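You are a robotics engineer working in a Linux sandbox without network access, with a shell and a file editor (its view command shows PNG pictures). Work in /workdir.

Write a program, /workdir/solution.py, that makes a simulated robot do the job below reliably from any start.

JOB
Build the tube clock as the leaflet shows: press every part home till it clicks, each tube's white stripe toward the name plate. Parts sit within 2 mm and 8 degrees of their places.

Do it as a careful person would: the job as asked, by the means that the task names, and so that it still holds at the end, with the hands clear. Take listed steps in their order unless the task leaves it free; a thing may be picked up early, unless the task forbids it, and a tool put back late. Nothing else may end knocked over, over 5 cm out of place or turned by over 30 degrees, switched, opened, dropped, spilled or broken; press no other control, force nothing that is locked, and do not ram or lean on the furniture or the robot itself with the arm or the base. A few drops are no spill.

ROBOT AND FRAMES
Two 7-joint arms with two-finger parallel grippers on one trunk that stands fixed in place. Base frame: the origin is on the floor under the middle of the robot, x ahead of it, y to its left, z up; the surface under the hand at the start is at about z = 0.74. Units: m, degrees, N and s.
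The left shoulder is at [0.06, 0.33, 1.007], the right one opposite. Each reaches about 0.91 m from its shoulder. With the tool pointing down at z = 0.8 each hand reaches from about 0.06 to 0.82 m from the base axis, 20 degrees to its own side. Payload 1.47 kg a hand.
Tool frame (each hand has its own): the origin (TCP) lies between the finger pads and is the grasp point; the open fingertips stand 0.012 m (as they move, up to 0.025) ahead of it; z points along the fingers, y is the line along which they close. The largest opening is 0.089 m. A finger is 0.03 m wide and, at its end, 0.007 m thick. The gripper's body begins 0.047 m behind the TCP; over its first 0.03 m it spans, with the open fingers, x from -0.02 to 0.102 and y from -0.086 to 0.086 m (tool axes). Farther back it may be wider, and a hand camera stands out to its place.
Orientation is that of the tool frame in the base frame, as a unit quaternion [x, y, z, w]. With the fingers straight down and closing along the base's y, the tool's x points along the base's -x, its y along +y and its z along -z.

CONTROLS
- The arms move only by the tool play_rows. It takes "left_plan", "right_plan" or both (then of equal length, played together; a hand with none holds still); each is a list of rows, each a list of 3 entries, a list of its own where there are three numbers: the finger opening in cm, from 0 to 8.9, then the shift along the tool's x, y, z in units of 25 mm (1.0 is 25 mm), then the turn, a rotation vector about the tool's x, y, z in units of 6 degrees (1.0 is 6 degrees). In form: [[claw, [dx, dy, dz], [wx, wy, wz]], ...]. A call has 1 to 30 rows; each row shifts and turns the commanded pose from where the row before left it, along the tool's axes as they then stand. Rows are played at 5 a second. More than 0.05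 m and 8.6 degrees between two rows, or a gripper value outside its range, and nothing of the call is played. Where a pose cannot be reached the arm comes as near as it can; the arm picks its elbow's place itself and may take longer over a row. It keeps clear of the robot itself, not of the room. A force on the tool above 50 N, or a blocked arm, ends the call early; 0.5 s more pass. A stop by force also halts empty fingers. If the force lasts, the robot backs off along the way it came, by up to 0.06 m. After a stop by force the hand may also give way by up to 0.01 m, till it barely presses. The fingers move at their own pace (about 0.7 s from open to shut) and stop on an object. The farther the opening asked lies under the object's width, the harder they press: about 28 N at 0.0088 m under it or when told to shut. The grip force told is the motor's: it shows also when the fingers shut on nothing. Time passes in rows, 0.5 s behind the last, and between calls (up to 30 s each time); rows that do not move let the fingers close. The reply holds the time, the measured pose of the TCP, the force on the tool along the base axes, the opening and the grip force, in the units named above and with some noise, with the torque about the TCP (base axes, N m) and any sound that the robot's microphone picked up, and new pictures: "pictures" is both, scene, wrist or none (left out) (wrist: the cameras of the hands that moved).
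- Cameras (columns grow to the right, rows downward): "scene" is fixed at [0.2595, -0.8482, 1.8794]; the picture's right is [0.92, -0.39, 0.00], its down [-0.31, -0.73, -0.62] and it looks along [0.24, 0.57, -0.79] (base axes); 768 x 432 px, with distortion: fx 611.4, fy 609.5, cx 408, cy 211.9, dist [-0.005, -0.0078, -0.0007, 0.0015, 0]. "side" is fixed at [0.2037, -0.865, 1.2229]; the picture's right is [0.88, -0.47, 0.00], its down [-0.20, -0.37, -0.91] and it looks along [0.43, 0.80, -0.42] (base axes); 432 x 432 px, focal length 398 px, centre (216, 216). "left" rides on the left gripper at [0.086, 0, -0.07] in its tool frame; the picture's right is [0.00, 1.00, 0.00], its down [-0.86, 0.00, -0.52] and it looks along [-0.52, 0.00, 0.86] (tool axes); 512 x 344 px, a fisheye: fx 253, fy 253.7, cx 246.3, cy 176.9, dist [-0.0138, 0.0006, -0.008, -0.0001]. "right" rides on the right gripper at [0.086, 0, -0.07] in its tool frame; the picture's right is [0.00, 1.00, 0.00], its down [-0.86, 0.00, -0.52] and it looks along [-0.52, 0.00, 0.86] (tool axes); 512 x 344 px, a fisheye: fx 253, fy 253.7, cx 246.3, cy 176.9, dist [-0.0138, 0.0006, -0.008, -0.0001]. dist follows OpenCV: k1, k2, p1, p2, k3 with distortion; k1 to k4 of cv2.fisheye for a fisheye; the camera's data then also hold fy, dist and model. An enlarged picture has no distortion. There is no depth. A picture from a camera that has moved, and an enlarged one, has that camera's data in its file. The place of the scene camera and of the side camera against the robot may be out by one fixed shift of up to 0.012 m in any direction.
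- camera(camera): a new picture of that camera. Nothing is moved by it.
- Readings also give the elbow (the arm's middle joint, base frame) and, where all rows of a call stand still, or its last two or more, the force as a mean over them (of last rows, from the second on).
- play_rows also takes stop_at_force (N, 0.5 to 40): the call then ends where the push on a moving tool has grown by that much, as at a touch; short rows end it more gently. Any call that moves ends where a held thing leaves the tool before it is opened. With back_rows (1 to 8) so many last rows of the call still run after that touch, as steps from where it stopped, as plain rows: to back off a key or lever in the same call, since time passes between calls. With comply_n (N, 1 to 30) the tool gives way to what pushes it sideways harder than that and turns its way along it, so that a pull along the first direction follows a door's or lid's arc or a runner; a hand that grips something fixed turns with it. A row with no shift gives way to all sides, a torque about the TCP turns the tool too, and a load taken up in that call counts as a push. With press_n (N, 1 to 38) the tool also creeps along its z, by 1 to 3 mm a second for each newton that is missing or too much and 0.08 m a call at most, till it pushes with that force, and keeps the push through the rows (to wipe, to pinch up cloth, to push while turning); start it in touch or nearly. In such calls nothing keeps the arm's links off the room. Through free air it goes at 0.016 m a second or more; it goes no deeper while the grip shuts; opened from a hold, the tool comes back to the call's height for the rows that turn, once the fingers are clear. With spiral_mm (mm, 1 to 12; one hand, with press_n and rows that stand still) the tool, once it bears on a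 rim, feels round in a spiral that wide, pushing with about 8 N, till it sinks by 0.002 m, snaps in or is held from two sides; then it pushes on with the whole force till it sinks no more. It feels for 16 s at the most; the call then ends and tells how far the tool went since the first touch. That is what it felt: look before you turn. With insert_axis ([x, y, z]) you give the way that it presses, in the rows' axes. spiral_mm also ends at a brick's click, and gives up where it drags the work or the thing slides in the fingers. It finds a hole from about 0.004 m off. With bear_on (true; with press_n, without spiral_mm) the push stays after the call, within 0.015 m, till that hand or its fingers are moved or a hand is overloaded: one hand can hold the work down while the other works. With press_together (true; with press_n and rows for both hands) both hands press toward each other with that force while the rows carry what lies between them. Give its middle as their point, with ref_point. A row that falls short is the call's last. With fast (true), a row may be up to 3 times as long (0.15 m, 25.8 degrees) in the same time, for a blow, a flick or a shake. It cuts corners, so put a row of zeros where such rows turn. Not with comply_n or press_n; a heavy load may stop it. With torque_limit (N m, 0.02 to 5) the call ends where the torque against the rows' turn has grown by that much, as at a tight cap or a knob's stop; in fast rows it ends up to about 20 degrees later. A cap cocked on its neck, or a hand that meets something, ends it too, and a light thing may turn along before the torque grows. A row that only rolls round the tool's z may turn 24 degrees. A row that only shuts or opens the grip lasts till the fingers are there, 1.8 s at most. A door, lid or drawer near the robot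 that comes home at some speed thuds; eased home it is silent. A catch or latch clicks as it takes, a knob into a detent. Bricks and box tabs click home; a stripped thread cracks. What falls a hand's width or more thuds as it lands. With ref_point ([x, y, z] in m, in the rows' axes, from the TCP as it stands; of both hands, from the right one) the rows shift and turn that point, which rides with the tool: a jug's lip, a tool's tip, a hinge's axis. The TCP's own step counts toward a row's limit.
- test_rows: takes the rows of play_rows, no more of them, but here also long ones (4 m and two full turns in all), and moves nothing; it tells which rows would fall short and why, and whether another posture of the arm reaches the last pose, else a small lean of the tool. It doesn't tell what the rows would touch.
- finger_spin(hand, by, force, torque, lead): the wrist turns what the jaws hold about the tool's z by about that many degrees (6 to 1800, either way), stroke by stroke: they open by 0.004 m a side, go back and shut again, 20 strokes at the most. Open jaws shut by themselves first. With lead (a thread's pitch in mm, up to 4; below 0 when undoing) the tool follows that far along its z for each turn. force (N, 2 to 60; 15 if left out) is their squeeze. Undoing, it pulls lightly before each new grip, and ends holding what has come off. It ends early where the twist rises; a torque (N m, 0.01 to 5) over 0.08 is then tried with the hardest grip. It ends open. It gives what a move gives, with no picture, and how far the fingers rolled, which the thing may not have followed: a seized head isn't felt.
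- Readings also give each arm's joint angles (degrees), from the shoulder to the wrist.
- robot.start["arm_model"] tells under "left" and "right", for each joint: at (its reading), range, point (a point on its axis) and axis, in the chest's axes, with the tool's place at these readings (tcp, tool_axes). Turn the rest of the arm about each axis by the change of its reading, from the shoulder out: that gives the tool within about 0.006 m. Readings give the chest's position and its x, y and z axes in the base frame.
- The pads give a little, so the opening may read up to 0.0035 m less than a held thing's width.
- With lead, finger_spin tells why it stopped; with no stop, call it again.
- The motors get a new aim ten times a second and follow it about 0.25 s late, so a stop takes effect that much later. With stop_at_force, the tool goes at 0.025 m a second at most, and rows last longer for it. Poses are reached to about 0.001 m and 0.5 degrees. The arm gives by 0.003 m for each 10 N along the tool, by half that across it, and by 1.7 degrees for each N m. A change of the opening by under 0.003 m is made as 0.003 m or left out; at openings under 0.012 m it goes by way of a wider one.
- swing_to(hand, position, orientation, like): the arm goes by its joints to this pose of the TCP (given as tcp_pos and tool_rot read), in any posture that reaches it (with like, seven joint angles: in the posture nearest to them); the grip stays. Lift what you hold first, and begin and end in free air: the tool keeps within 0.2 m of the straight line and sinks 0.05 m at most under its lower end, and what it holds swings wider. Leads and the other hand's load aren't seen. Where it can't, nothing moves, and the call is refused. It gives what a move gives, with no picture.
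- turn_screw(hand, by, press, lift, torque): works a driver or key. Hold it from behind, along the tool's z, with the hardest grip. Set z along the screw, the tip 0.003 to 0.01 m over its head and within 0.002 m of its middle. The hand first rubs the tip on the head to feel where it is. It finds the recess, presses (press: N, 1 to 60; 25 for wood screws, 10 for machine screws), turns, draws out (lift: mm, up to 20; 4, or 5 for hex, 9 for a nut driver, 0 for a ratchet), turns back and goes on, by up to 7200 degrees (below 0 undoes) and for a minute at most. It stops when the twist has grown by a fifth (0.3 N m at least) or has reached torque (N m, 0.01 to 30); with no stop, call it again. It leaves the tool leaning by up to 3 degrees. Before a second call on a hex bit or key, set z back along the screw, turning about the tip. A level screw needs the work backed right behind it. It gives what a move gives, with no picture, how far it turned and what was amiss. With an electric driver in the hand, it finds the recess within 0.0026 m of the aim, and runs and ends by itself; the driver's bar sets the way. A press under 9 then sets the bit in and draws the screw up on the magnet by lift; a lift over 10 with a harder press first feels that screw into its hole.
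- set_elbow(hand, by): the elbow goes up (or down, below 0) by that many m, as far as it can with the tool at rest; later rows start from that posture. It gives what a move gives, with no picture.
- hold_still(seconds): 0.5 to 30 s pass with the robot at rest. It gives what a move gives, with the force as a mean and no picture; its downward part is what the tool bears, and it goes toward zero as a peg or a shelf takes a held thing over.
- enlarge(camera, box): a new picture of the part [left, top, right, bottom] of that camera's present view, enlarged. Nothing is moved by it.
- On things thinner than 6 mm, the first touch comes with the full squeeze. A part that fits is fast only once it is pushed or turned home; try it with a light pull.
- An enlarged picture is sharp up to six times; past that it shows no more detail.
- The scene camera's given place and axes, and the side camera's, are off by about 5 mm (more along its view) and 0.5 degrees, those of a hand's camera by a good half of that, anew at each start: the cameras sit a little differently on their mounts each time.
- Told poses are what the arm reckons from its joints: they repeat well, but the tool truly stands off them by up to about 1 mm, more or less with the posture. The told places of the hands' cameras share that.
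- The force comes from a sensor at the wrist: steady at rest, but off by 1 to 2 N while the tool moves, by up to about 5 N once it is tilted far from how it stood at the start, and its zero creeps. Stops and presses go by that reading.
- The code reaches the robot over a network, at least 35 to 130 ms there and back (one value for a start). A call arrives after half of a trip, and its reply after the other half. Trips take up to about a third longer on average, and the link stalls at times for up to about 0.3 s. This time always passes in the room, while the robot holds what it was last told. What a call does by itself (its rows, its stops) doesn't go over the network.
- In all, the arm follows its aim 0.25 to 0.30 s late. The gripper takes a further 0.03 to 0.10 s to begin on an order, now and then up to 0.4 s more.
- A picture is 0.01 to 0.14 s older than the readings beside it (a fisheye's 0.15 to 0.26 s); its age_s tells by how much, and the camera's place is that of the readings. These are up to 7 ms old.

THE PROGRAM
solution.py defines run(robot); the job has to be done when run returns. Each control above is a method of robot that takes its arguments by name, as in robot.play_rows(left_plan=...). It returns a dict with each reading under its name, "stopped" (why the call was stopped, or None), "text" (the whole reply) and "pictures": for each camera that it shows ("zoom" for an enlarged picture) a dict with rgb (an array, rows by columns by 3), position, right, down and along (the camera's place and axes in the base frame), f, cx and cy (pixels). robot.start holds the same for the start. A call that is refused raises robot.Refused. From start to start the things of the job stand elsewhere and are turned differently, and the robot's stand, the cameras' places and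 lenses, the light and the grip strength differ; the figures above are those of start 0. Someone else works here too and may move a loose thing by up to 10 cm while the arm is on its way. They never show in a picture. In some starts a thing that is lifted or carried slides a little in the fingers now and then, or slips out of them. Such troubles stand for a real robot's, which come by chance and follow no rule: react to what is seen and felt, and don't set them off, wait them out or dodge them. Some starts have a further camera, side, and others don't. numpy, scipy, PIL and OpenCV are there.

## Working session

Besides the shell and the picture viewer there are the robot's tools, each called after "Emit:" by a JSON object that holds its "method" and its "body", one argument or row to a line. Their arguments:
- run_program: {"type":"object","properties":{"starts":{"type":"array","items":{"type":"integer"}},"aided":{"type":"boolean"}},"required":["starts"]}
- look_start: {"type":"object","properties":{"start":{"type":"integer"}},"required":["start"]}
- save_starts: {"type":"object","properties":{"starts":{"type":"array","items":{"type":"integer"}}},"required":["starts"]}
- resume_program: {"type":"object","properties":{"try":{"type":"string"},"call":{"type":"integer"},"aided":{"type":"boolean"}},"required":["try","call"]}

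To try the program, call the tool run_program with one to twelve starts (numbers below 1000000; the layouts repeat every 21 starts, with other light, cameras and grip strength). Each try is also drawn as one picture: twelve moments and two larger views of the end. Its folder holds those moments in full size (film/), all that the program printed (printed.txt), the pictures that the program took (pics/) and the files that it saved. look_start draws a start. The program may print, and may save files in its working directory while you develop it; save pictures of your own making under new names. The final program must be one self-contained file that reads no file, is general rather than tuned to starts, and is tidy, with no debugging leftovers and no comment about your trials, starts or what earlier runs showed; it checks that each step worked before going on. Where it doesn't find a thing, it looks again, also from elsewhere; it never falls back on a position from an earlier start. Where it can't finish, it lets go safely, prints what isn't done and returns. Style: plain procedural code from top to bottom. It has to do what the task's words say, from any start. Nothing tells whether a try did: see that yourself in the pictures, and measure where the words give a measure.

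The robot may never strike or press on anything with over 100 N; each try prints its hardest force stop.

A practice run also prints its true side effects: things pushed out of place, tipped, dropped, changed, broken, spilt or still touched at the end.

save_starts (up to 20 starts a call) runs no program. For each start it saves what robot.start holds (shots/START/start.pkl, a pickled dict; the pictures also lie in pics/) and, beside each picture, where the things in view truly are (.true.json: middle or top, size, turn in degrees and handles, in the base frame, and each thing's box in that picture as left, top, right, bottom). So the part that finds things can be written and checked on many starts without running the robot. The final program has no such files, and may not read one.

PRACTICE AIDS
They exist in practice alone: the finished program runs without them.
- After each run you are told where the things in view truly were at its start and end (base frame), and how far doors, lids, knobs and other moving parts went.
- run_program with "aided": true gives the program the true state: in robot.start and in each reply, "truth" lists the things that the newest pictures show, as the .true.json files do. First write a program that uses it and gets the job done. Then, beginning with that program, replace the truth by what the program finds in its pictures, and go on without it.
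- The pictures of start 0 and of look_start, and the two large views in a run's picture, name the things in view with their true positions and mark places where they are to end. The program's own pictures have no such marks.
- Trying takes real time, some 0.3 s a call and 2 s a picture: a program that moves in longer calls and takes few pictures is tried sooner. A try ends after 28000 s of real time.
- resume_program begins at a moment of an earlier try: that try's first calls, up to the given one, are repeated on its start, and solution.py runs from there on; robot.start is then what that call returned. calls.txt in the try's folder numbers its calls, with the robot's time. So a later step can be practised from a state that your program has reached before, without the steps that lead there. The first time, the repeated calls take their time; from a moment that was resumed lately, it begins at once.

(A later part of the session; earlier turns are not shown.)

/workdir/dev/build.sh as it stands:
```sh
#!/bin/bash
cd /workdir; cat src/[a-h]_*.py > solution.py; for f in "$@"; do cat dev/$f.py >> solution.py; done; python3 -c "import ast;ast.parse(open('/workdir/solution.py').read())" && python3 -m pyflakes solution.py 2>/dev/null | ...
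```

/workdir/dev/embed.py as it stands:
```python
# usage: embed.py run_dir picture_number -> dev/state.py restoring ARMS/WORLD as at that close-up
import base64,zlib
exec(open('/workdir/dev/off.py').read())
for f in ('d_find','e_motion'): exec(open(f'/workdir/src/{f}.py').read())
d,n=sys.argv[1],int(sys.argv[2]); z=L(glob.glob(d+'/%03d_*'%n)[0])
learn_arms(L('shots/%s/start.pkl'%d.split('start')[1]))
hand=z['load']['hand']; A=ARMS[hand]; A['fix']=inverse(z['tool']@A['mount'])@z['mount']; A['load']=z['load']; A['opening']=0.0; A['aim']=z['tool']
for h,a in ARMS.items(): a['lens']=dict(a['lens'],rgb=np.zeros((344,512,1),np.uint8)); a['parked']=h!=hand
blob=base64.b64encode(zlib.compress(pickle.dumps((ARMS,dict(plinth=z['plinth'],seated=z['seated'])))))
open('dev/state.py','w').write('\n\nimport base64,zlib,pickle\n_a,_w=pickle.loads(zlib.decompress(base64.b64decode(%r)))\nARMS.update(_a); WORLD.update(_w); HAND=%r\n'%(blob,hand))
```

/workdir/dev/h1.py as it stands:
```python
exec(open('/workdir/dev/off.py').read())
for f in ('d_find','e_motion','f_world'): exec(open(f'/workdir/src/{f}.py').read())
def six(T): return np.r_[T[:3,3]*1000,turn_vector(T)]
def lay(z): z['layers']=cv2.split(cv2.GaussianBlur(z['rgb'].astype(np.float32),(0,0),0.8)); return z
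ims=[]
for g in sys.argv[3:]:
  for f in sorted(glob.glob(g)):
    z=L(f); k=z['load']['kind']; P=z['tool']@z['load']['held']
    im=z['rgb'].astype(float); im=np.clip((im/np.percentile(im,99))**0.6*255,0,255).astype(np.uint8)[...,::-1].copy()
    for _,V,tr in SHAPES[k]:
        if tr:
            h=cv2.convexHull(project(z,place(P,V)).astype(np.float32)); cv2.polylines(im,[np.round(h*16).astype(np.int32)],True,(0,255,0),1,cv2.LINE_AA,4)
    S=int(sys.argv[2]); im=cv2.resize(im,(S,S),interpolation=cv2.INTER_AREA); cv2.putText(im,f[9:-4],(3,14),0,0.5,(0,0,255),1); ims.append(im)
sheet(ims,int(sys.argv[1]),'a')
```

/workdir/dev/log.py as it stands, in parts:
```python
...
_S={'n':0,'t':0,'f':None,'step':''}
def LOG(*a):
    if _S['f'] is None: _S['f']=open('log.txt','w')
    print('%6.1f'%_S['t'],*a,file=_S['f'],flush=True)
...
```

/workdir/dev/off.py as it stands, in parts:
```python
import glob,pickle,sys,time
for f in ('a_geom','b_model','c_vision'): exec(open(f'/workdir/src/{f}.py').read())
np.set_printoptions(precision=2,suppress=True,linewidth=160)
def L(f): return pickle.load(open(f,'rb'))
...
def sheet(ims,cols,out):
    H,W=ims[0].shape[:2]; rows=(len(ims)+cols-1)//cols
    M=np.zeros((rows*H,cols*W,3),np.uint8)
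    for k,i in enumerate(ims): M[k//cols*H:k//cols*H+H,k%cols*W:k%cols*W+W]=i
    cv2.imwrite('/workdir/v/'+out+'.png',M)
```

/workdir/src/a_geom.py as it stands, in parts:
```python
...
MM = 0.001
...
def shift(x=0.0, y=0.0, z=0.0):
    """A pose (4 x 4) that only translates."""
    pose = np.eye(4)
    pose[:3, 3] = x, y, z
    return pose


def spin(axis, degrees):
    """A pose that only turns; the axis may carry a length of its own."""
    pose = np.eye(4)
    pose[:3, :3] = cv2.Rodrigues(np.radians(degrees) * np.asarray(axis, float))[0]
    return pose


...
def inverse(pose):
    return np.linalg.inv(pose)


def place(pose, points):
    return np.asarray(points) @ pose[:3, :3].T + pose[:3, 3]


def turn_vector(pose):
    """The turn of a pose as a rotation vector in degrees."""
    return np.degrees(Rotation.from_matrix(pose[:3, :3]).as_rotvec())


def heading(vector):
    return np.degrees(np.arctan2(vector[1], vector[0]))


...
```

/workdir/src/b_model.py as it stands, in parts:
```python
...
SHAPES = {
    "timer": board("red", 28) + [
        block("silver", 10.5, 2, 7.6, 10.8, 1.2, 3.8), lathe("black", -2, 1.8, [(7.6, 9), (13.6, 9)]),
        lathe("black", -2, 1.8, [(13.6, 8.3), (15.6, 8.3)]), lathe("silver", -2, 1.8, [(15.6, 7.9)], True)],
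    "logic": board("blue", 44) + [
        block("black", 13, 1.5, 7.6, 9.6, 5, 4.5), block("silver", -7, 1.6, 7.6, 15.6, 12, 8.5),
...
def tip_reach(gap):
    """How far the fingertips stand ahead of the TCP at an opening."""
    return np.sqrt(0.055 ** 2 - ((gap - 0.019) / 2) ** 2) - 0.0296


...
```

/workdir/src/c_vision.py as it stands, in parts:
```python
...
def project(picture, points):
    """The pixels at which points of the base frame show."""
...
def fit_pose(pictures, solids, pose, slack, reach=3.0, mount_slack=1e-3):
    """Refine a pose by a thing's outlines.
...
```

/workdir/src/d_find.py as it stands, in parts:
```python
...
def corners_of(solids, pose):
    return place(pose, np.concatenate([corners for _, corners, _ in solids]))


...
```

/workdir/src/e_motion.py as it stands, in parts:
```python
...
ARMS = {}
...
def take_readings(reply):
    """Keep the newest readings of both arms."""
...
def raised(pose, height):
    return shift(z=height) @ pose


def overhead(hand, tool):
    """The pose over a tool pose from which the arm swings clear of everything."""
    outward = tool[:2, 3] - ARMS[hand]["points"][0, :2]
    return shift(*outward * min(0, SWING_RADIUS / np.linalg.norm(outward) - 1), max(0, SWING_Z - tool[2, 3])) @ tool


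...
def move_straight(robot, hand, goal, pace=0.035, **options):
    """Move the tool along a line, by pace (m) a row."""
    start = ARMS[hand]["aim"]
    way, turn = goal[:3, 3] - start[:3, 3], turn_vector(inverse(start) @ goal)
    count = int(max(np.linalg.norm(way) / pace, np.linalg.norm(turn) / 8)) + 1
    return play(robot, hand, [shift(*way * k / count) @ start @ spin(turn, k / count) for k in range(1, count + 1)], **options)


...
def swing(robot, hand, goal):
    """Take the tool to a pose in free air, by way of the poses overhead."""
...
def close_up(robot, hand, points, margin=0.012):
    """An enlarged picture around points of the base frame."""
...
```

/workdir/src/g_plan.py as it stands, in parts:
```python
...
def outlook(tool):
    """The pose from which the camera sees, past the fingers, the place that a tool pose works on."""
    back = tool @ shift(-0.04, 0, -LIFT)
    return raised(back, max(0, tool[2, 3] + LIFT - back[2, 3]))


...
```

```bash
cd /workdir; d=runs/020_start; f(){ ls $1 | sed -n "$2p"; }; python3 dev/h1.py 5 380 "${d}4/025*" "${d}4/027*" "${d}4/038*" "${d}4/040*" "${d}4/041*" $(f "${d}1/*grip_buzzer*" 2) $(f "${d}1/*check__buzzer*" 1) $(f "${d}7/*grip_buzzer*" 1) $(f "${d}7/*check__buzzer*" 1) $(f "${d}9/*check__buzzer*" 1) $(f "${d}12/*grip_timer*" 1) $(f "${d}12/*check__timer*" 1) $(f "${d}13/*check__buzzer*" 1) $(f "${d}9/*grip_power*" 1) $(f "${d}9/*check__power*" 1) | tail -1
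```

```text
(no output)
```

View /workdir/v/a.png

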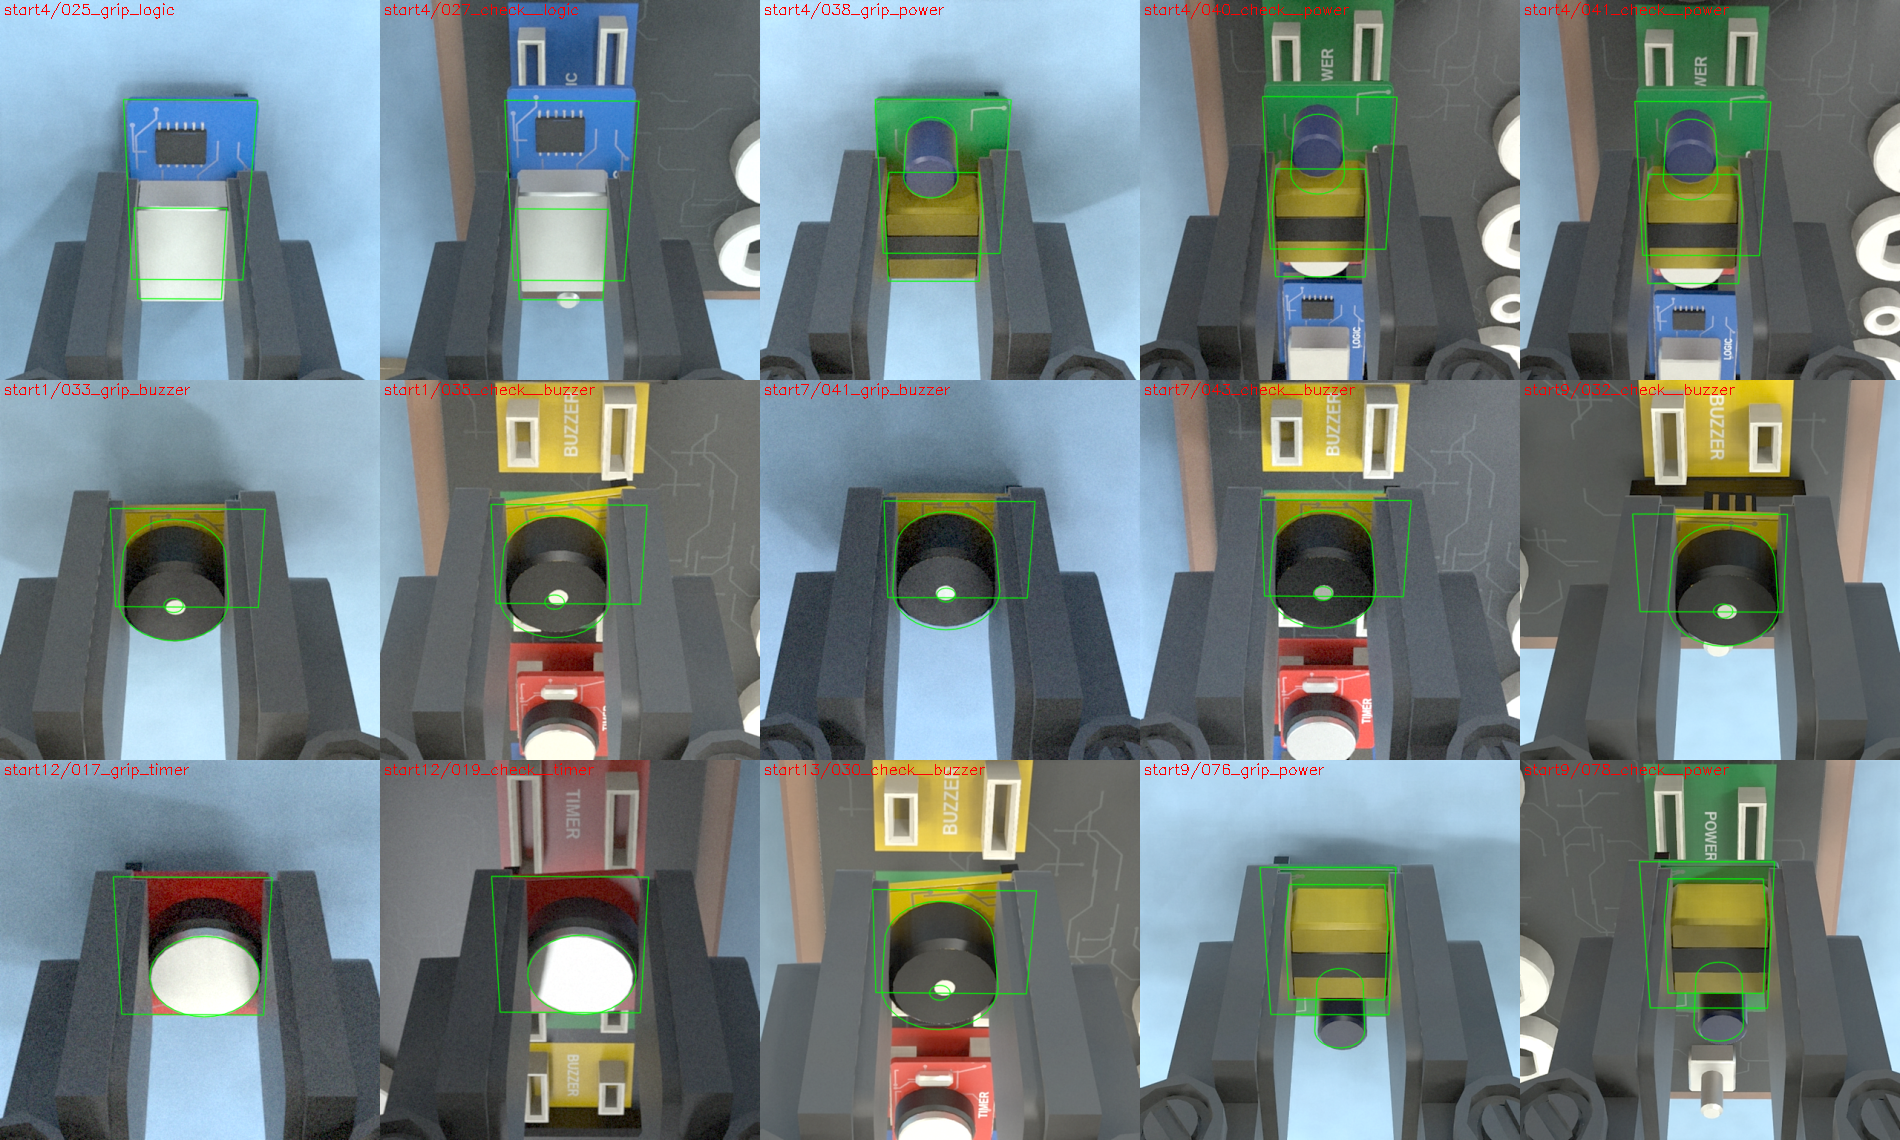

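```bash
cd /workdir; d=runs/020_start; for s in 2 4 9 12; do echo "## $s"; grep -E "===== tube|stripe|PLAN tube|PUSH tube" ${d}$s/log.txt | sed 's/grasp.*//' | awk '{ if($2=="=====") printf "\n%s",$4; else if($2=="stripe") printf " st=%.0f",$3; else if($2=="PLAN") printf " %s/%s/%s",$4,$6,$8; else printf " | %s",$5}'; echo; ls ${d}$s | grep -E "(grip|check_)_tube" | cut -c1-5 | tr '\n' ' '; echo; done
```

```text
## 2

-0.101 st=0 st=53 left/0/press | 8:1.4(-0.8,-0.8)
-0.07100000000000001 st=0 st=11 right/0/press | 8:0.0(-0.4,-1.2)snap
-0.015 st=0 st=105 left/0/press | 8:1.6(-0.9,-0.6)
0.015 st=-145 right/0/press | 8:4.9(-0.3,0.1)
0.07100000000000001 st=0 st=0 st=130 right/0/press | 8:1.2(-0.5,-0.6)
0.101 st=0 st=169 right/0/press | 8:1.2(-0.3,-0.0)
074_g 076_c 080_g 082_c 086_g 088_c 091_g 093_c 098_g 100_c 104_g 106_c 
## 4

-0.101 st=0 st=16 left/0/press | 8:4.9(0.5,-0.1)
-0.07100000000000001 st=0 left/20/relay st=-115 left/0/press | 8:5.3(-0.1,-0.2)
-0.015 st=0 st=0 st=160 right/0/press | 8:1.2(-0.1,0.2)
0.015 st=-21 left/0/press | 8:1.6(-0.9,-0.7)
0.07100000000000001 st=-79 left/0/press | 8:4.9(-0.0,-0.2)
0.101 st=0 st=0 st=120 left/0/press | 8:5.0(-0.1,-0.2)
085_g 087_c 090_g 093_g 095_c 100_g 102_c 105_g 107_c 110_g 112_c 117_g 119_c 
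## 9

-0.101 st=0 st=38 right/0/press | 8:1.1(-0.6,-0.2)
-0.07100000000000001 st=0 st=12 left/0/press | 8:5.0(-0.3,-0.3)
-0.015 st=-41 left/0/press | 8:1.3(-0.5,0.0)
0.015 st=0 right/25/relay st=0 st=0 st=0 right/0/relay st=0 st=-17 right/0/press | 8:-0.0(-1.1,-0.1)snap
0.07100000000000001 st=-80 right/0/press | 8:1.3(-0.5,-1.1)
0.101 st=0 st=0 st=94 left/0/press | 8:1.4(1.2,-0.2)
122_g 124_c 128_g 130_c 133_g 135_c 138_g 143_g 147_g 149_c 152_g 154_c 159_g 161_c 
## 12

-0.101 st=0 left/30/relay st=0 st=33 left/0/press | 8:4.9(0.8,-0.5)
-0.07100000000000001 st=0 st=-15 left/0/press | 8:1.5(-0.1,-0.1)
-0.015 st=-120 right/5/press | 8:1.3(0.1,0.0)
0.015 st=0 st=33 right/0/press | 8:1.2(0.0,-0.3)
0.07100000000000001 st=0 left/35/relay st=0 st=0 st=-127 right/0/press | 8:1.3(0.4,0.1)
0.101 st=0 st=-14 left/0/press | 8:0.9(0.4,0.3)
130_g 134_g 136_c 140_g 142_c 145_g 147_c 151_g 153_c 156_g 161_g 163_c 167_g 169_c 
```

```bash
cd /workdir; d=runs/020_start; python3 dev/h1.py 4 480 "${d}4/085*" "${d}4/087*" "${d}4/110*" "${d}4/112*" "${d}2/091*" "${d}2/093*" "${d}12/134*" "${d}12/136*"
```

```text
(no output)
```

View /workdir/v/a.png

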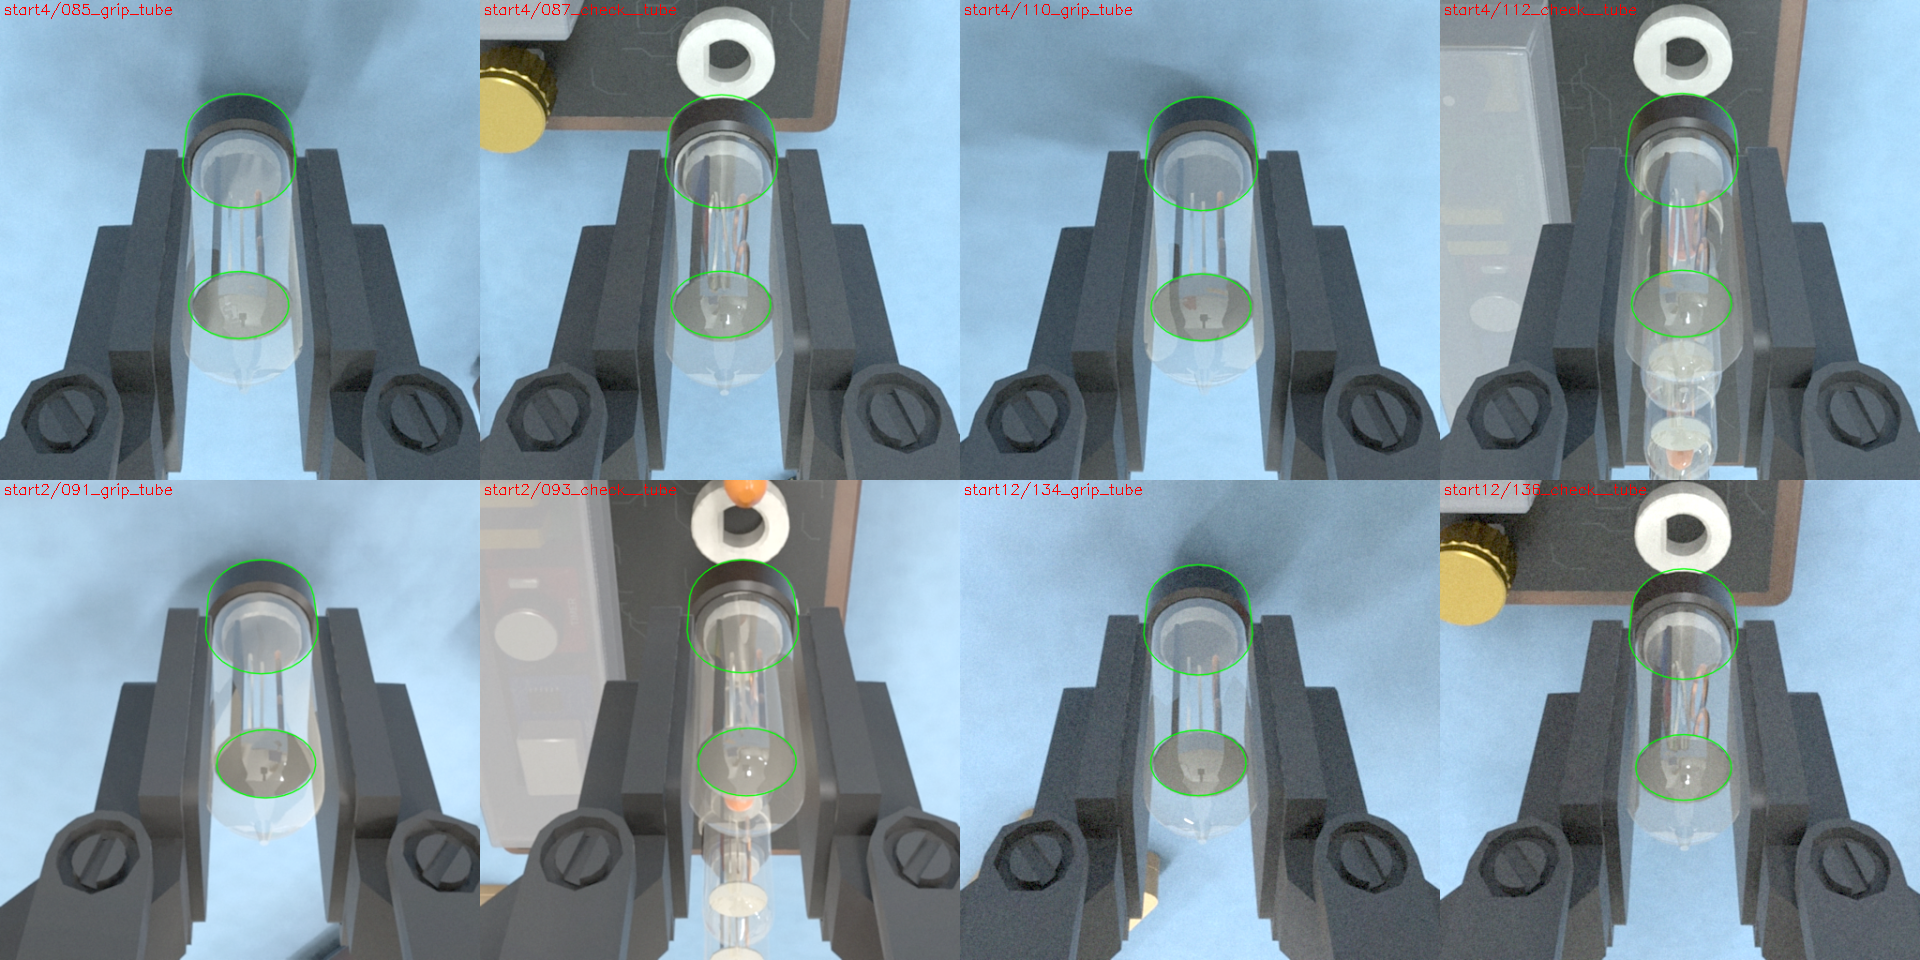

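```bash
cd /workdir; grep -A6 -E "picked" runs/020_start1/log.txt | sed -n '/ 3[01][0-9]\./p' | head -3; grep -n enlarge runs/020_start1/calls.txt | sed -n 23,28p; ls runs/020_start1 | sed -n 28,36p | tr '\n' ' '; sed -i 's/dict(plinth=z\[.plinth.\],seated=z\[.seated.\])/dict(plinth=z["plinth"],seated=z["seated"],measured=True)/' dev/embed.py; python3 dev/embed.py runs/020_start1 33
cat > dev/x1.py <<'E'


def run(robot):
    take_readings(robot.start); hand=HAND; arm=ARMS[hand]; arm['aim']=arm['tool']; _S['step']='x'
    load=arm['load']; held=load['held']
    def snap(t):
        close_up(robot,hand,corners_of(SHAPES[load['kind']],arm['tool']@held),0.005); LOG(t,_S['n'],arm['gap'],arm['joints'])
    snap('grip')
    for k in range(3):
        move_straight(robot,hand,raised(arm['aim'],0.03),0.02); snap('lift')
    robot.hold_still(seconds=4); snap('still')
    move_straight(robot,hand,overhead(hand,arm['aim'])); snap('over')
    goal=outlook(load['target']@inverse(held)); back=arm['aim']
    for k in range(2):
        swing(robot,hand,overhead(hand,goal)); snap('swung')
        swing(robot,hand,back); snap('back')
    move_straight(robot,hand,arm['aim']@spin(Z,60)); snap('roll')
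    move_straight(robot,hand,arm['aim']@spin(Z,-60)); snap('roll back')
E
dev/build.sh log state x1
```

```text
 302.1   picked gap 16.1 [-0.19  0.    0.07]
 308.8   fit 1.00 #34 [ 0.2   0.1   0.   -0.   -0.   -0.01] 
183:183 286.2 s enlarge
189:189 293.6 s enlarge
195:195 300.4 s enlarge
201:201 308.8 s enlarge
205:205 312.4 s enlarge
214:214 334.9 s enlarge
028_examin_buzzer.pkl 029_pick_buzzer.pkl 030_grip_buzzer.pkl 031_examin_buzzer.pkl 032_pick_buzzer.pkl 033_grip_buzzer.pkl 034_locate_buzzer.pkl 035_check__buzzer.pkl 036_check__buzzer.pkl 1211 solution.py
```

Emit:
{"method": "resume_program", "body": {
  "try": "runs/020_start1",
  "call": 195
}}

```text
start 1: the program ran to its end; ended at 341 s after 35 calls; force stops 0; side effects: clock buzzer is still touched; picture: runs/021_start1/film.png
truly, at the start (base frame, m): clock plinth middle [0.589, 0.07, 0.76], turned -90.0 degrees; logic module middle [0.433, 0.082, 0.748], turned -71.0 degrees; timer module middle [0.733, 0.32, 0.748], turned 169.0 degrees; power module middle [0.457, 0.366, 0.75], turned -165.0 degrees; buzzer module middle [0.714, 0.003, 0.749], turned -158.0 degrees; smoked hood middle [0.441, -0.257, 0.753], turned 139.0 degrees; brass knob middle [0.556, -0.101, 0.748], turned 19.0 degrees; brass knob middle [0.693, 0.152, 0.748], turned -120.0 degrees; dot lamp middle [0.59, 0.362, 0.762], turned -50.0 degrees; dot lamp middle [0.716, 0.045, 0.762], turned -144.0 degrees; glow tube middle [0.519, 0.54, 0.771], turned -16.0 degrees; glow tube middle [0.595, 0.458, 0.771], turned -106.0 degrees; glow tube middle [0.513, 0.607, 0.771], turned 57.0 degrees; glow tube middle [0.69, -0.071, 0.771], turned 138.0 degrees; glow tube middle [0.577, -0.255, 0.771], turned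 72.0 degrees; glow tube middle [0.456, 0.007, 0.771], turned 159.0 degrees
truly, at the end (base frame, m): clock plinth middle [0.589, 0.07, 0.76], turned -90.0 degrees; logic module middle [0.615, 0.124, 0.772], turned -90.0 degrees; timer module middle [0.615, 0.08, 0.772], turned -90.0 degrees; power module middle [0.457, 0.366, 0.75], turned -165.0 degrees; buzzer module middle [0.45, 0.106, 0.922], turned 38.0 degrees; smoked hood middle [0.441, -0.257, 0.753], turned 139.0 degrees; brass knob middle [0.556, -0.101, 0.748], turned 19.0 degrees; brass knob middle [0.693, 0.152, 0.748], turned -120.0 degrees; dot lamp middle [0.59, 0.362, 0.762], turned -50.0 degrees; dot lamp middle [0.716, 0.045, 0.762], turned -144.0 degrees; glow tube middle [0.519, 0.54, 0.771], turned -16.0 degrees; glow tube middle [0.595, 0.458, 0.771], turned -106.0 degrees; glow tube middle [0.513, 0.607, 0.771], turned 57.0 degrees; glow tube middle [0.69, -0.071, 0.771], turned 138.0 degrees; glow tube middle [0.577, -0.255, 0.771], turned 72.0 degrees; glow tube middle [0.456, 0.007, 0.771], turned 159.0 degrees
```

```bash
cd /workdir; cat runs/021_start1/log.txt | cut -c1-120; sed -n 195,205p runs/020_start1/calls.txt | tr '\n' ';'; python3 dev/h1.py 6 300 'runs/021_start1/*.pkl'
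```

```text
 301.6 grip 1 0.0161 [ 32.   15.7  -2.1 133.4   1.2  31.1  59.3]
 303.8 lift 2 0.0161 [ 32.   11.3  -2.1 133.    0.8  35.9  59.5]
 305.9 lift 3 0.0161 [ 31.9   7.5  -2.1 131.8   0.5  40.8  59.7]
 308.1 lift 4 0.0161 [ 31.9   4.   -2.1 130.3   0.3  45.8  59.9]
 313.9 still 5 0.0161 [ 31.9   4.   -2.  130.3   0.3  45.8  59.9]
 316.5 over 6 0.0156 [ 31.5  -3.   -1.6 123.2  -0.1  60.   60.1]
 320.9 swung 7 0.0156 [ 27.   32.4   0.3  75.1  -0.2  72.6 -62.9]
 325.2 back 8 0.0156 [ 33.3  -2.9  -3.4 123.   -0.2  60.2  59.9]
 329.6 swung 9 0.0156 [ 27.9  32.2  -1.   75.5   0.5  72.3 -62.9]
 334.0 back 10 0.0156 [ 33.8  -2.9  -3.9 123.   -0.2  60.1  60. ]
 337.4 roll 11 0.0156 [ 34.2  -2.9  -4.2 123.1  -0.6  60.    0.8]
 340.8 roll back 12 0.0156 [ 31.9  -2.8  -2.1 123.   -0.1  60.1  59.9]
195 300.4 s enlarge;196 302.1 s play_rows;197 303.3 s play_rows;198 306.5 s swing_to;199 307.7 s play_rows;200 308.8 s hold_still;201 308.8 s enlarge;202 310.1 s play_rows;203 311.2 s play_rows;204 312.3 s hold_still;205 312.4 s enlarge;
```

View /workdir/v/a.png

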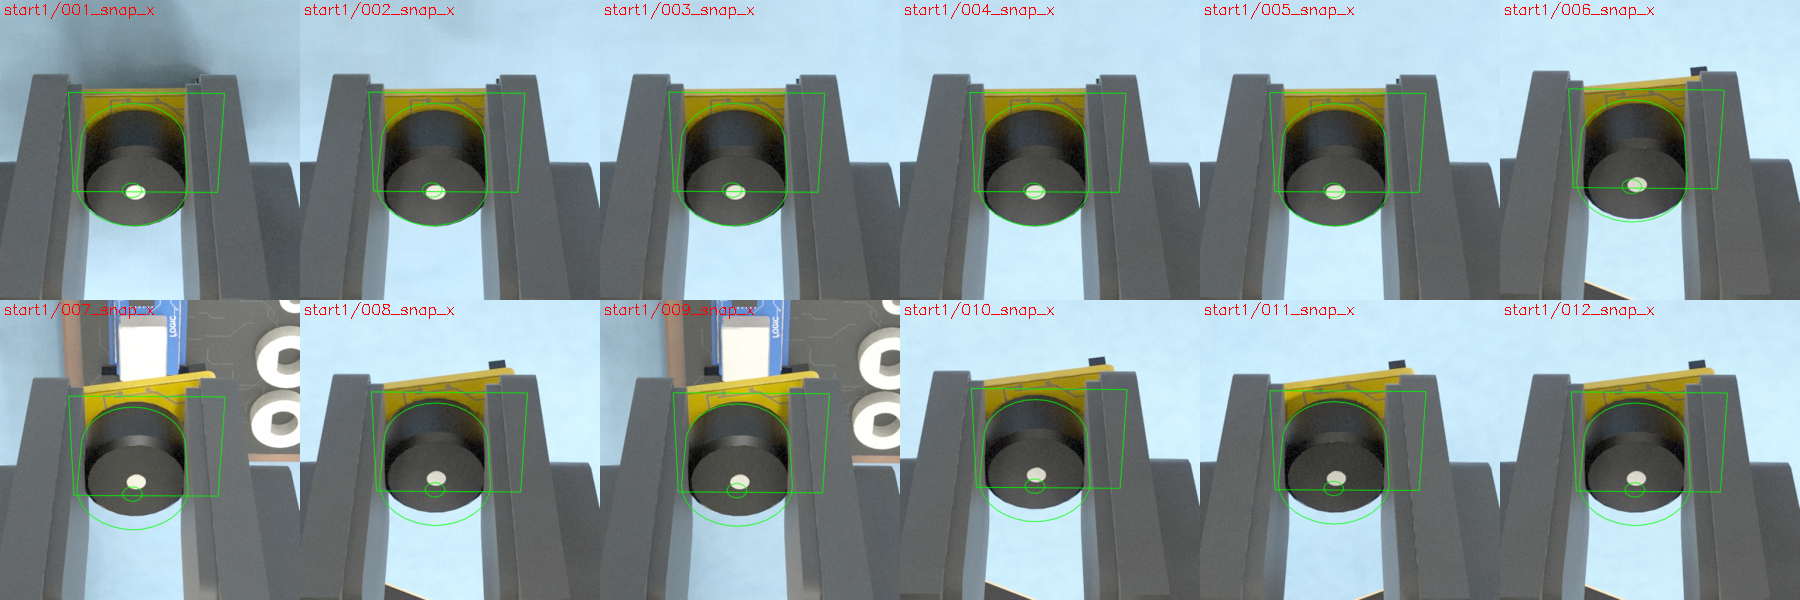

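```bash
cd /workdir; cat > dev/h2.py <<'E'
exec(open('/workdir/dev/off.py').read())
for f in ('d_find','e_motion','f_world','g_plan','h_job'): exec(open(f'/workdir/src/{f}.py').read())
def six(T): return np.r_[T[:3,3]*1000,turn_vector(T)]
def lay(z): z['layers']=cv2.split(cv2.GaussianBlur(z['rgb'].astype(np.float32),(0,0),0.8)); return z
exec(open('/workdir/dev/hold.py').read())
ims=[]; kind=sys.argv[1]; which=sys.argv[2]
for d in sorted(glob.glob(sys.argv[3] if len(sys.argv)>3 else 'runs/020_start*')):
  fs=sorted(glob.glob(d+'/*_%s.pkl'%kind)); log=open(d+'/log.txt').read().split('\n'); pushes=[l for l in log if 'PUSH '+kind in l]; k=-1
  for i,f in enumerate(fs):
    if 'check' not in f: continue
    k+=1
    if 'locate' not in fs[i-1]: continue
    out=''
    for g in (fs[i-2],f):
        z=lay(L(g)); P=z['tool']@z['load']['held']; t=time.time()
        held,s=fit_hold(z,z['tool'],z['load']); p=z['tool']@held
        D=inverse(P)@p; R=z['load']['grasp'][:3,:3]; R=spin(Z,heading(R[:,0]))[:3,:3]
        out+=' | %.2f x%5.1f y%4.1f z%5.1f p%5.1f t%5.1f'%(s,*(D[:3,3]@R*1000),*(turn_vector(D)@R)[1:])
        if ('grip' in g)==(which=='grip'):
            im=z['rgb'].astype(float); im=np.clip((im/np.percentile(im,99))**0.6*255,0,255).astype(np.uint8)[...,::-1].copy()
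            for _,V,tr in SHAPES[kind]:
                if tr:
                    h=cv2.convexHull(project(z,place(p,V)).astype(np.float32)); cv2.polylines(im,[np.round(h*16).astype(np.int32)],True,(0,0,255),1,cv2.LINE_AA,4)
            c=project(z,corners_of(SHAPES[kind],P)); m=(c.min(0)+c.max(0))/2; h=min(256,np.ptp(c,axis=0).max()*0.6); m=m.clip(h,512-h)
            im=cv2.resize(im[int(m[1]-h):int(m[1]+h),int(m[0]-h):int(m[0]+h)],(300,300),interpolation=cv2.INTER_CUBIC); cv2.putText(im,g[14:].split('_')[0],(3,14),0,0.5,(0,255,255),1); ims.append(im)
    w=pushes[k].split() if k<len(pushes) else []
    print('%-7s'%f[14:].split('_')[0],out,w[4:5],w[-1:] if 'snap' in ' '.join(w) else 'FAIL')
sheet(ims[:24],6,'a')
E
cat > dev/hold.py <<'E'
def fit_hold(picture, tool, load):
    kind, grasp = load["kind"], load["grasp"]
    # frame at the grip, upright, x toward the camera
    pivot = shift(*place(grasp, [0, 0, tip_reach(load["width"]) - 0.006])) @ spin(Z, heading(grasp[:3, 0]))
    solids = [(colour, place(inverse(pivot), corners), traced) for colour, corners, traced in SHAPES[kind]]
    slack = [2, 0.4, 3, 0.2, 5, 8 if kind in ("timer", "buzzer") else 0.3]
    start = tool @ load["held"] @ pivot
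    fits = [fit_pose([picture], solids, start @ shift(z=-down * MM) @ spin(Y, pitch), slack, 3)[:2] for down, pitch in ((0, 0), (4, 0), (2, 6), (2, -6))]
    pose, share = max(fits, key=lambda fit: fit[1] + 0.1 * (fit is fits[0]))
    return inverse(tool) @ pose @ inverse(pivot), share
E
for k in logic power timer; do echo $k; python3 dev/h2.py $k check; done; python3 dev/h2.py buzzer check
```

```text
logic
1/027    | 0.97 x -1.2 y-0.1 z -0.2 p  1.5 t -0.0 | 0.97 x  0.3 y-0.1 z  1.0 p  1.7 t -0.0 ['8:5.4(0.7,0.1)'] ['2:-0.2(-0.1,-0.2)']
10/024   | 0.84 x -0.8 y-0.1 z  0.4 p  0.8 t -0.0 | 0.97 x  0.4 y-0.2 z  1.3 p  1.3 t -0.0 ['8:5.4(-0.6,0.4)'] ['2:-0.4(0.6,0.0)']
12/042   | 0.92 x  0.1 y-0.1 z  0.6 p  2.2 t  0.0 | 0.92 x  0.4 y-0.1 z  0.9 p  1.7 t  0.0 ['8:5.6(1.1,-0.4)'] ['2:-0.0(0.2,-0.3)']
13/024   | 0.76 x -0.5 y-0.0 z  0.2 p  1.3 t  0.0 | 1.00 x  0.2 y-0.2 z  1.4 p  1.9 t -0.0 ['8:4.9(1.4,0.0)'] FAIL
15/027   | 1.00 x  0.1 y 0.0 z  0.1 p  1.6 t -0.0 | 0.90 x  0.3 y-0.0 z  0.6 p  1.3 t -0.0 ['8:4.9(-0.7,-0.0)'] ['2:-0.7(0.1,0.0)']
18/024   | 0.82 x -0.2 y-0.1 z -0.3 p  1.3 t -0.0 | 0.79 x  0.7 y-0.2 z  0.1 p -0.6 t -0.0 ['8:5.2(-1.1,0.2)'] ['2:-0.2(-0.7,0.3)']
2/030    | 0.82 x -0.2 y 0.0 z -0.3 p  0.9 t  0.0 | 0.97 x  0.9 y-0.1 z  0.3 p  1.4 t  0.0 ['8:6.1(0.5,0.6)'] ['2:0.7(-0.8,-0.6)']
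4/027    | 0.72 x  0.2 y-0.0 z  0.7 p  0.1 t  0.0 | 0.90 x -0.2 y-0.0 z -2.5 p  3.4 t  0.0 ['8:8.6(0.3,-0.1)'] ['2:3.2(0.5,-0.2)']
7/038    | 0.82 x  1.4 y-0.0 z -1.0 p -5.9 t  0.0 | 1.00 x  0.3 y-0.1 z  1.0 p  0.5 t -0.0 ['8:5.2(0.6,-0.2)'] ['2:0.3(-0.0,-0.2)']
9/027    | 0.67 x  0.6 y-0.0 z  0.8 p -0.5 t -0.0 | 0.90 x  0.2 y-0.2 z  0.1 p  0.1 t -0.1 ['8:5.4(-0.9,-0.2)'] ['2:-0.2(-0.1,-0.2)']
power
1/066    | 0.76 x -0.4 y-0.1 z -0.1 p -1.1 t  0.0 | 0.59 x  0.2 y 0.0 z -0.1 p  1.5 t -0.0 ['8:5.4(0.8,0.2)'] ['2:0.5(-0.1,-0.1)']
10/034   | 0.75 x  0.4 y-0.1 z -0.6 p  0.8 t -0.0 | 0.80 x  0.2 y-0.2 z  0.5 p  0.2 t -0.0 ['8:5.4(-0.5,0.6)'] ['2:0.2(0.1,1.0)']
12/072   | 0.65 x  0.8 y-0.2 z -0.8 p -3.6 t -0.0 | 0.77 x  0.2 y-0.3 z -0.6 p -0.6 t -0.1 ['8:5.6(-0.6,0.2)'] ['2:0.2(0.1,0.1)']
13/050   | 0.75 x  0.4 y-0.1 z -0.6 p  1.0 t -0.0 | 0.84 x  0.0 y-0.2 z  0.4 p  0.3 t -0.0 ['8:6.3(1.0,0.2)'] ['2:0.0(-0.2,0.2)']
15/037   | 0.71 x  0.3 y-0.1 z -0.8 p -1.9 t -0.0 | 0.73 x  0.4 y-0.2 z -0.5 p -2.2 t -0.0 ['8:5.4(-0.5,0.7)'] ['2:-0.1(0.1,0.7)']
18/034   | 0.38 x  0.4 y-0.0 z -0.8 p -2.0 t -0.0 | 0.51 x  0.0 y-0.2 z -0.8 p  0.9 t -0.0 ['8:5.8(1.1,0.2)'] ['2:-0.1(0.3,0.2)']
2/043    | 0.50 x  0.4 y-0.1 z -0.4 p  1.1 t -0.0 | 0.83 x  0.1 y-0.2 z  0.1 p  0.7 t -0.0 ['8:6.0(1.0,0.9)'] FAIL
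4/040    | 0.71 x  0.5 y 0.1 z -0.2 p  0.3 t  0.0 | 0.79 x -0.2 y 0.1 z -2.4 p  2.7 t  0.0 ['8:7.9(-0.7,-0.1)'] FAIL
7/063    | 0.82 x  0.7 y 0.1 z -0.6 p -1.9 t  0.0 | 0.84 x  0.7 y 0.1 z -1.4 p -1.7 t  0.0 ['8:7.6(1.2,0.1)'] ['2:1.5(0.3,0.0)']
9/078    | 0.55 x -0.2 y-0.1 z  0.4 p -0.4 t  0.0 | 0.46 x  0.0 y-0.1 z  0.6 p  2.2 t  0.0 ['8:6.1(-1.8,0.9)'] FAIL
9/093    | 0.55 x -0.3 y-0.0 z  0.4 p -0.3 t  0.0 | 0.51 x -0.6 y-0.0 z  0.7 p -0.3 t  0.0 ['8:6.4(-1.2,0.0)'] ['2:-0.3(0.9,0.1)']
timer
1/022    | 1.00 x  0.0 y-0.0 z  0.2 p -1.0 t -0.1 | 0.92 x -0.3 y-0.2 z  0.3 p -0.8 t -0.3 ['8:5.2(0.6,0.1)'] ['2:-0.1(0.0,0.4)']
10/019   | 0.77 x -0.2 y-0.0 z  0.2 p  0.6 t -0.3 | 0.93 x -0.1 y-0.1 z  0.4 p  0.4 t -0.4 ['8:5.4(-0.3,0.7)'] ['2:-0.1(1.2,-0.3)']
12/019   | 0.97 x -0.1 y-0.1 z  0.1 p -0.2 t  0.5 | 0.67 x -0.0 y-0.1 z -0.1 p  0.0 t  2.4 ['8:7.9(0.0,0.5)'] FAIL
12/034   | 0.92 x -0.0 y-0.0 z  0.5 p  0.4 t  1.0 | 0.92 x  0.1 y-0.2 z  0.3 p -0.4 t -0.3 ['8:5.7(1.0,-0.2)'] ['2:-0.3(0.2,-0.1)']
13/019   | 0.63 x -0.1 y 0.1 z -0.6 p  0.8 t  0.5 | 0.97 x -2.1 y-0.1 z -0.2 p  7.3 t  0.4 ['8:5.3(1.0,0.3)'] ['2:-0.5(0.5,0.2)']
15/019   | 0.85 x -0.3 y 0.1 z -0.1 p  1.1 t  0.3 | 0.84 x -0.2 y-0.1 z -0.2 p -0.6 t  0.2 ['8:5.7(-0.5,0.5)'] ['2:0.1(-0.2,0.8)']
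18/019   | 0.88 x -0.3 y 0.0 z  0.5 p -0.7 t -0.6 | 1.00 x  0.2 y 0.0 z  0.8 p -1.3 t  0.9 ['8:5.4(-0.5,-0.1)'] ['2:-0.6(0.1,0.3)']
2/022    | 0.63 x  0.4 y 0.0 z -0.5 p  0.4 t  0.3 | 0.93 x  0.2 y-0.2 z -0.2 p -0.8 t  0.2 ['8:6.1(0.7,-0.4)'] ['2:-0.3(-0.7,-0.7)']
4/019    | 0.90 x -2.1 y-0.1 z -0.9 p  7.1 t -0.1 | 0.84 x -0.2 y-0.1 z  0.2 p -0.7 t -0.4 ['8:5.6(1.1,-0.2)'] ['2:0.2(0.6,0.2)']
7/033    | 0.92 x -0.4 y-0.1 z  0.3 p -1.2 t -0.2 | 0.96 x -0.6 y-0.1 z  0.4 p -0.7 t -0.5 ['8:5.5(1.0,-0.2)'] ['2:-0.0(0.7,-0.4)']
9/019    | 0.82 x -0.3 y-0.1 z  0.3 p -0.2 t  1.2 | 0.67 x -0.3 y-0.1 z  0.0 p  0.3 t  0.4 ['8:6.2(-1.3,-0.2)'] ['2:-0.2(-0.2,-0.3)']
1/035    | 0.87 x -0.2 y-0.2 z -0.3 p -1.6 t  0.9 | 0.72 x  0.4 y-0.2 z -0.7 p -0.4 t  0.7 ['8:8.0(1.4,1.6)'] FAIL
10/029   | 0.77 x -0.3 y-0.1 z  0.1 p -1.1 t -0.6 | 0.85 x -0.3 y-0.1 z -0.0 p -0.3 t -0.2 ['8:5.1(-0.8,0.1)'] ['2:-0.6(-0.3,0.1)']
13/030   | 0.92 x -0.3 y-0.2 z -0.7 p -1.2 t  0.2 | 0.49 x  0.0 y-0.1 z -0.2 p -0.5 t  0.9 ['8:7.1(1.5,-0.0)'] FAIL
13/045   | 0.90 x -0.4 y-0.2 z -0.3 p -1.4 t  0.2 | 0.74 x -0.2 y-0.1 z  0.1 p -1.2 t  0.7 ['8:5.5(1.2,-0.1)'] ['2:0.0(0.7,-0.3)']
15/032   | 0.74 x -0.2 y 0.0 z -0.5 p -1.3 t  1.6 | 0.79 x -0.4 y-0.1 z -0.8 p -0.4 t -0.5 ['8:6.0(-0.8,0.0)'] ['2:0.2(0.3,0.1)']
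18/029   | 0.77 x  0.0 y-0.0 z -0.3 p -1.4 t -0.6 | 0.82 x -0.0 y-0.0 z -0.5 p -0.6 t  0.9 ['8:5.2(-0.5,-0.3)'] ['2:-0.6(-0.8,2.1)']
2/035    | 0.90 x -0.2 y-0.2 z -0.7 p -1.3 t -0.5 | 0.49 x -0.2 y-0.0 z  0.2 p -0.1 t -0.5 ['8:6.0(0.5,-0.6)'] ['2:0.1(0.0,-2.2)']
4/032    | 0.77 x -0.3 y 0.1 z -0.4 p -1.3 t  1.6 | 0.74 x -0.6 y 0.2 z -0.4 p -0.4 t -0.5 ['8:4.8(-0.3,-0.1)'] ['2:-0.5(-0.8,-0.1)']
7/043    | 0.87 x -0.1 y 0.1 z -0.9 p -1.2 t  1.1 | 0.79 x  0.1 y-0.2 z -0.4 p -1.0 t -0.2 ['8:6.1(0.7,-0.0)'] FAIL
7/058    | 0.85 x -0.4 y 0.0 z -0.5 p -1.3 t -0.2 | 0.82 x -0.2 y-0.2 z -0.3 p -0.9 t -0.4 ['8:5.7(0.8,-0.5)'] ['2:-0.0(-0.7,0.5)']
9/032    | 0.64 x -0.4 y-0.1 z -0.1 p -0.4 t  0.4 | 0.62 x -0.1 y-0.1 z -0.1 p -0.7 t  0.7 ['8:-0.1(-1.4,0.1)'] FAIL
9/071    | 0.79 x  0.1 y-0.2 z -0.1 p -1.3 t  0.5 | 0.51 x  0.2 y-0.1 z  0.2 p  0.2 t  1.3 ['8:0.9(-1.3,-0.4)'] FAIL
```

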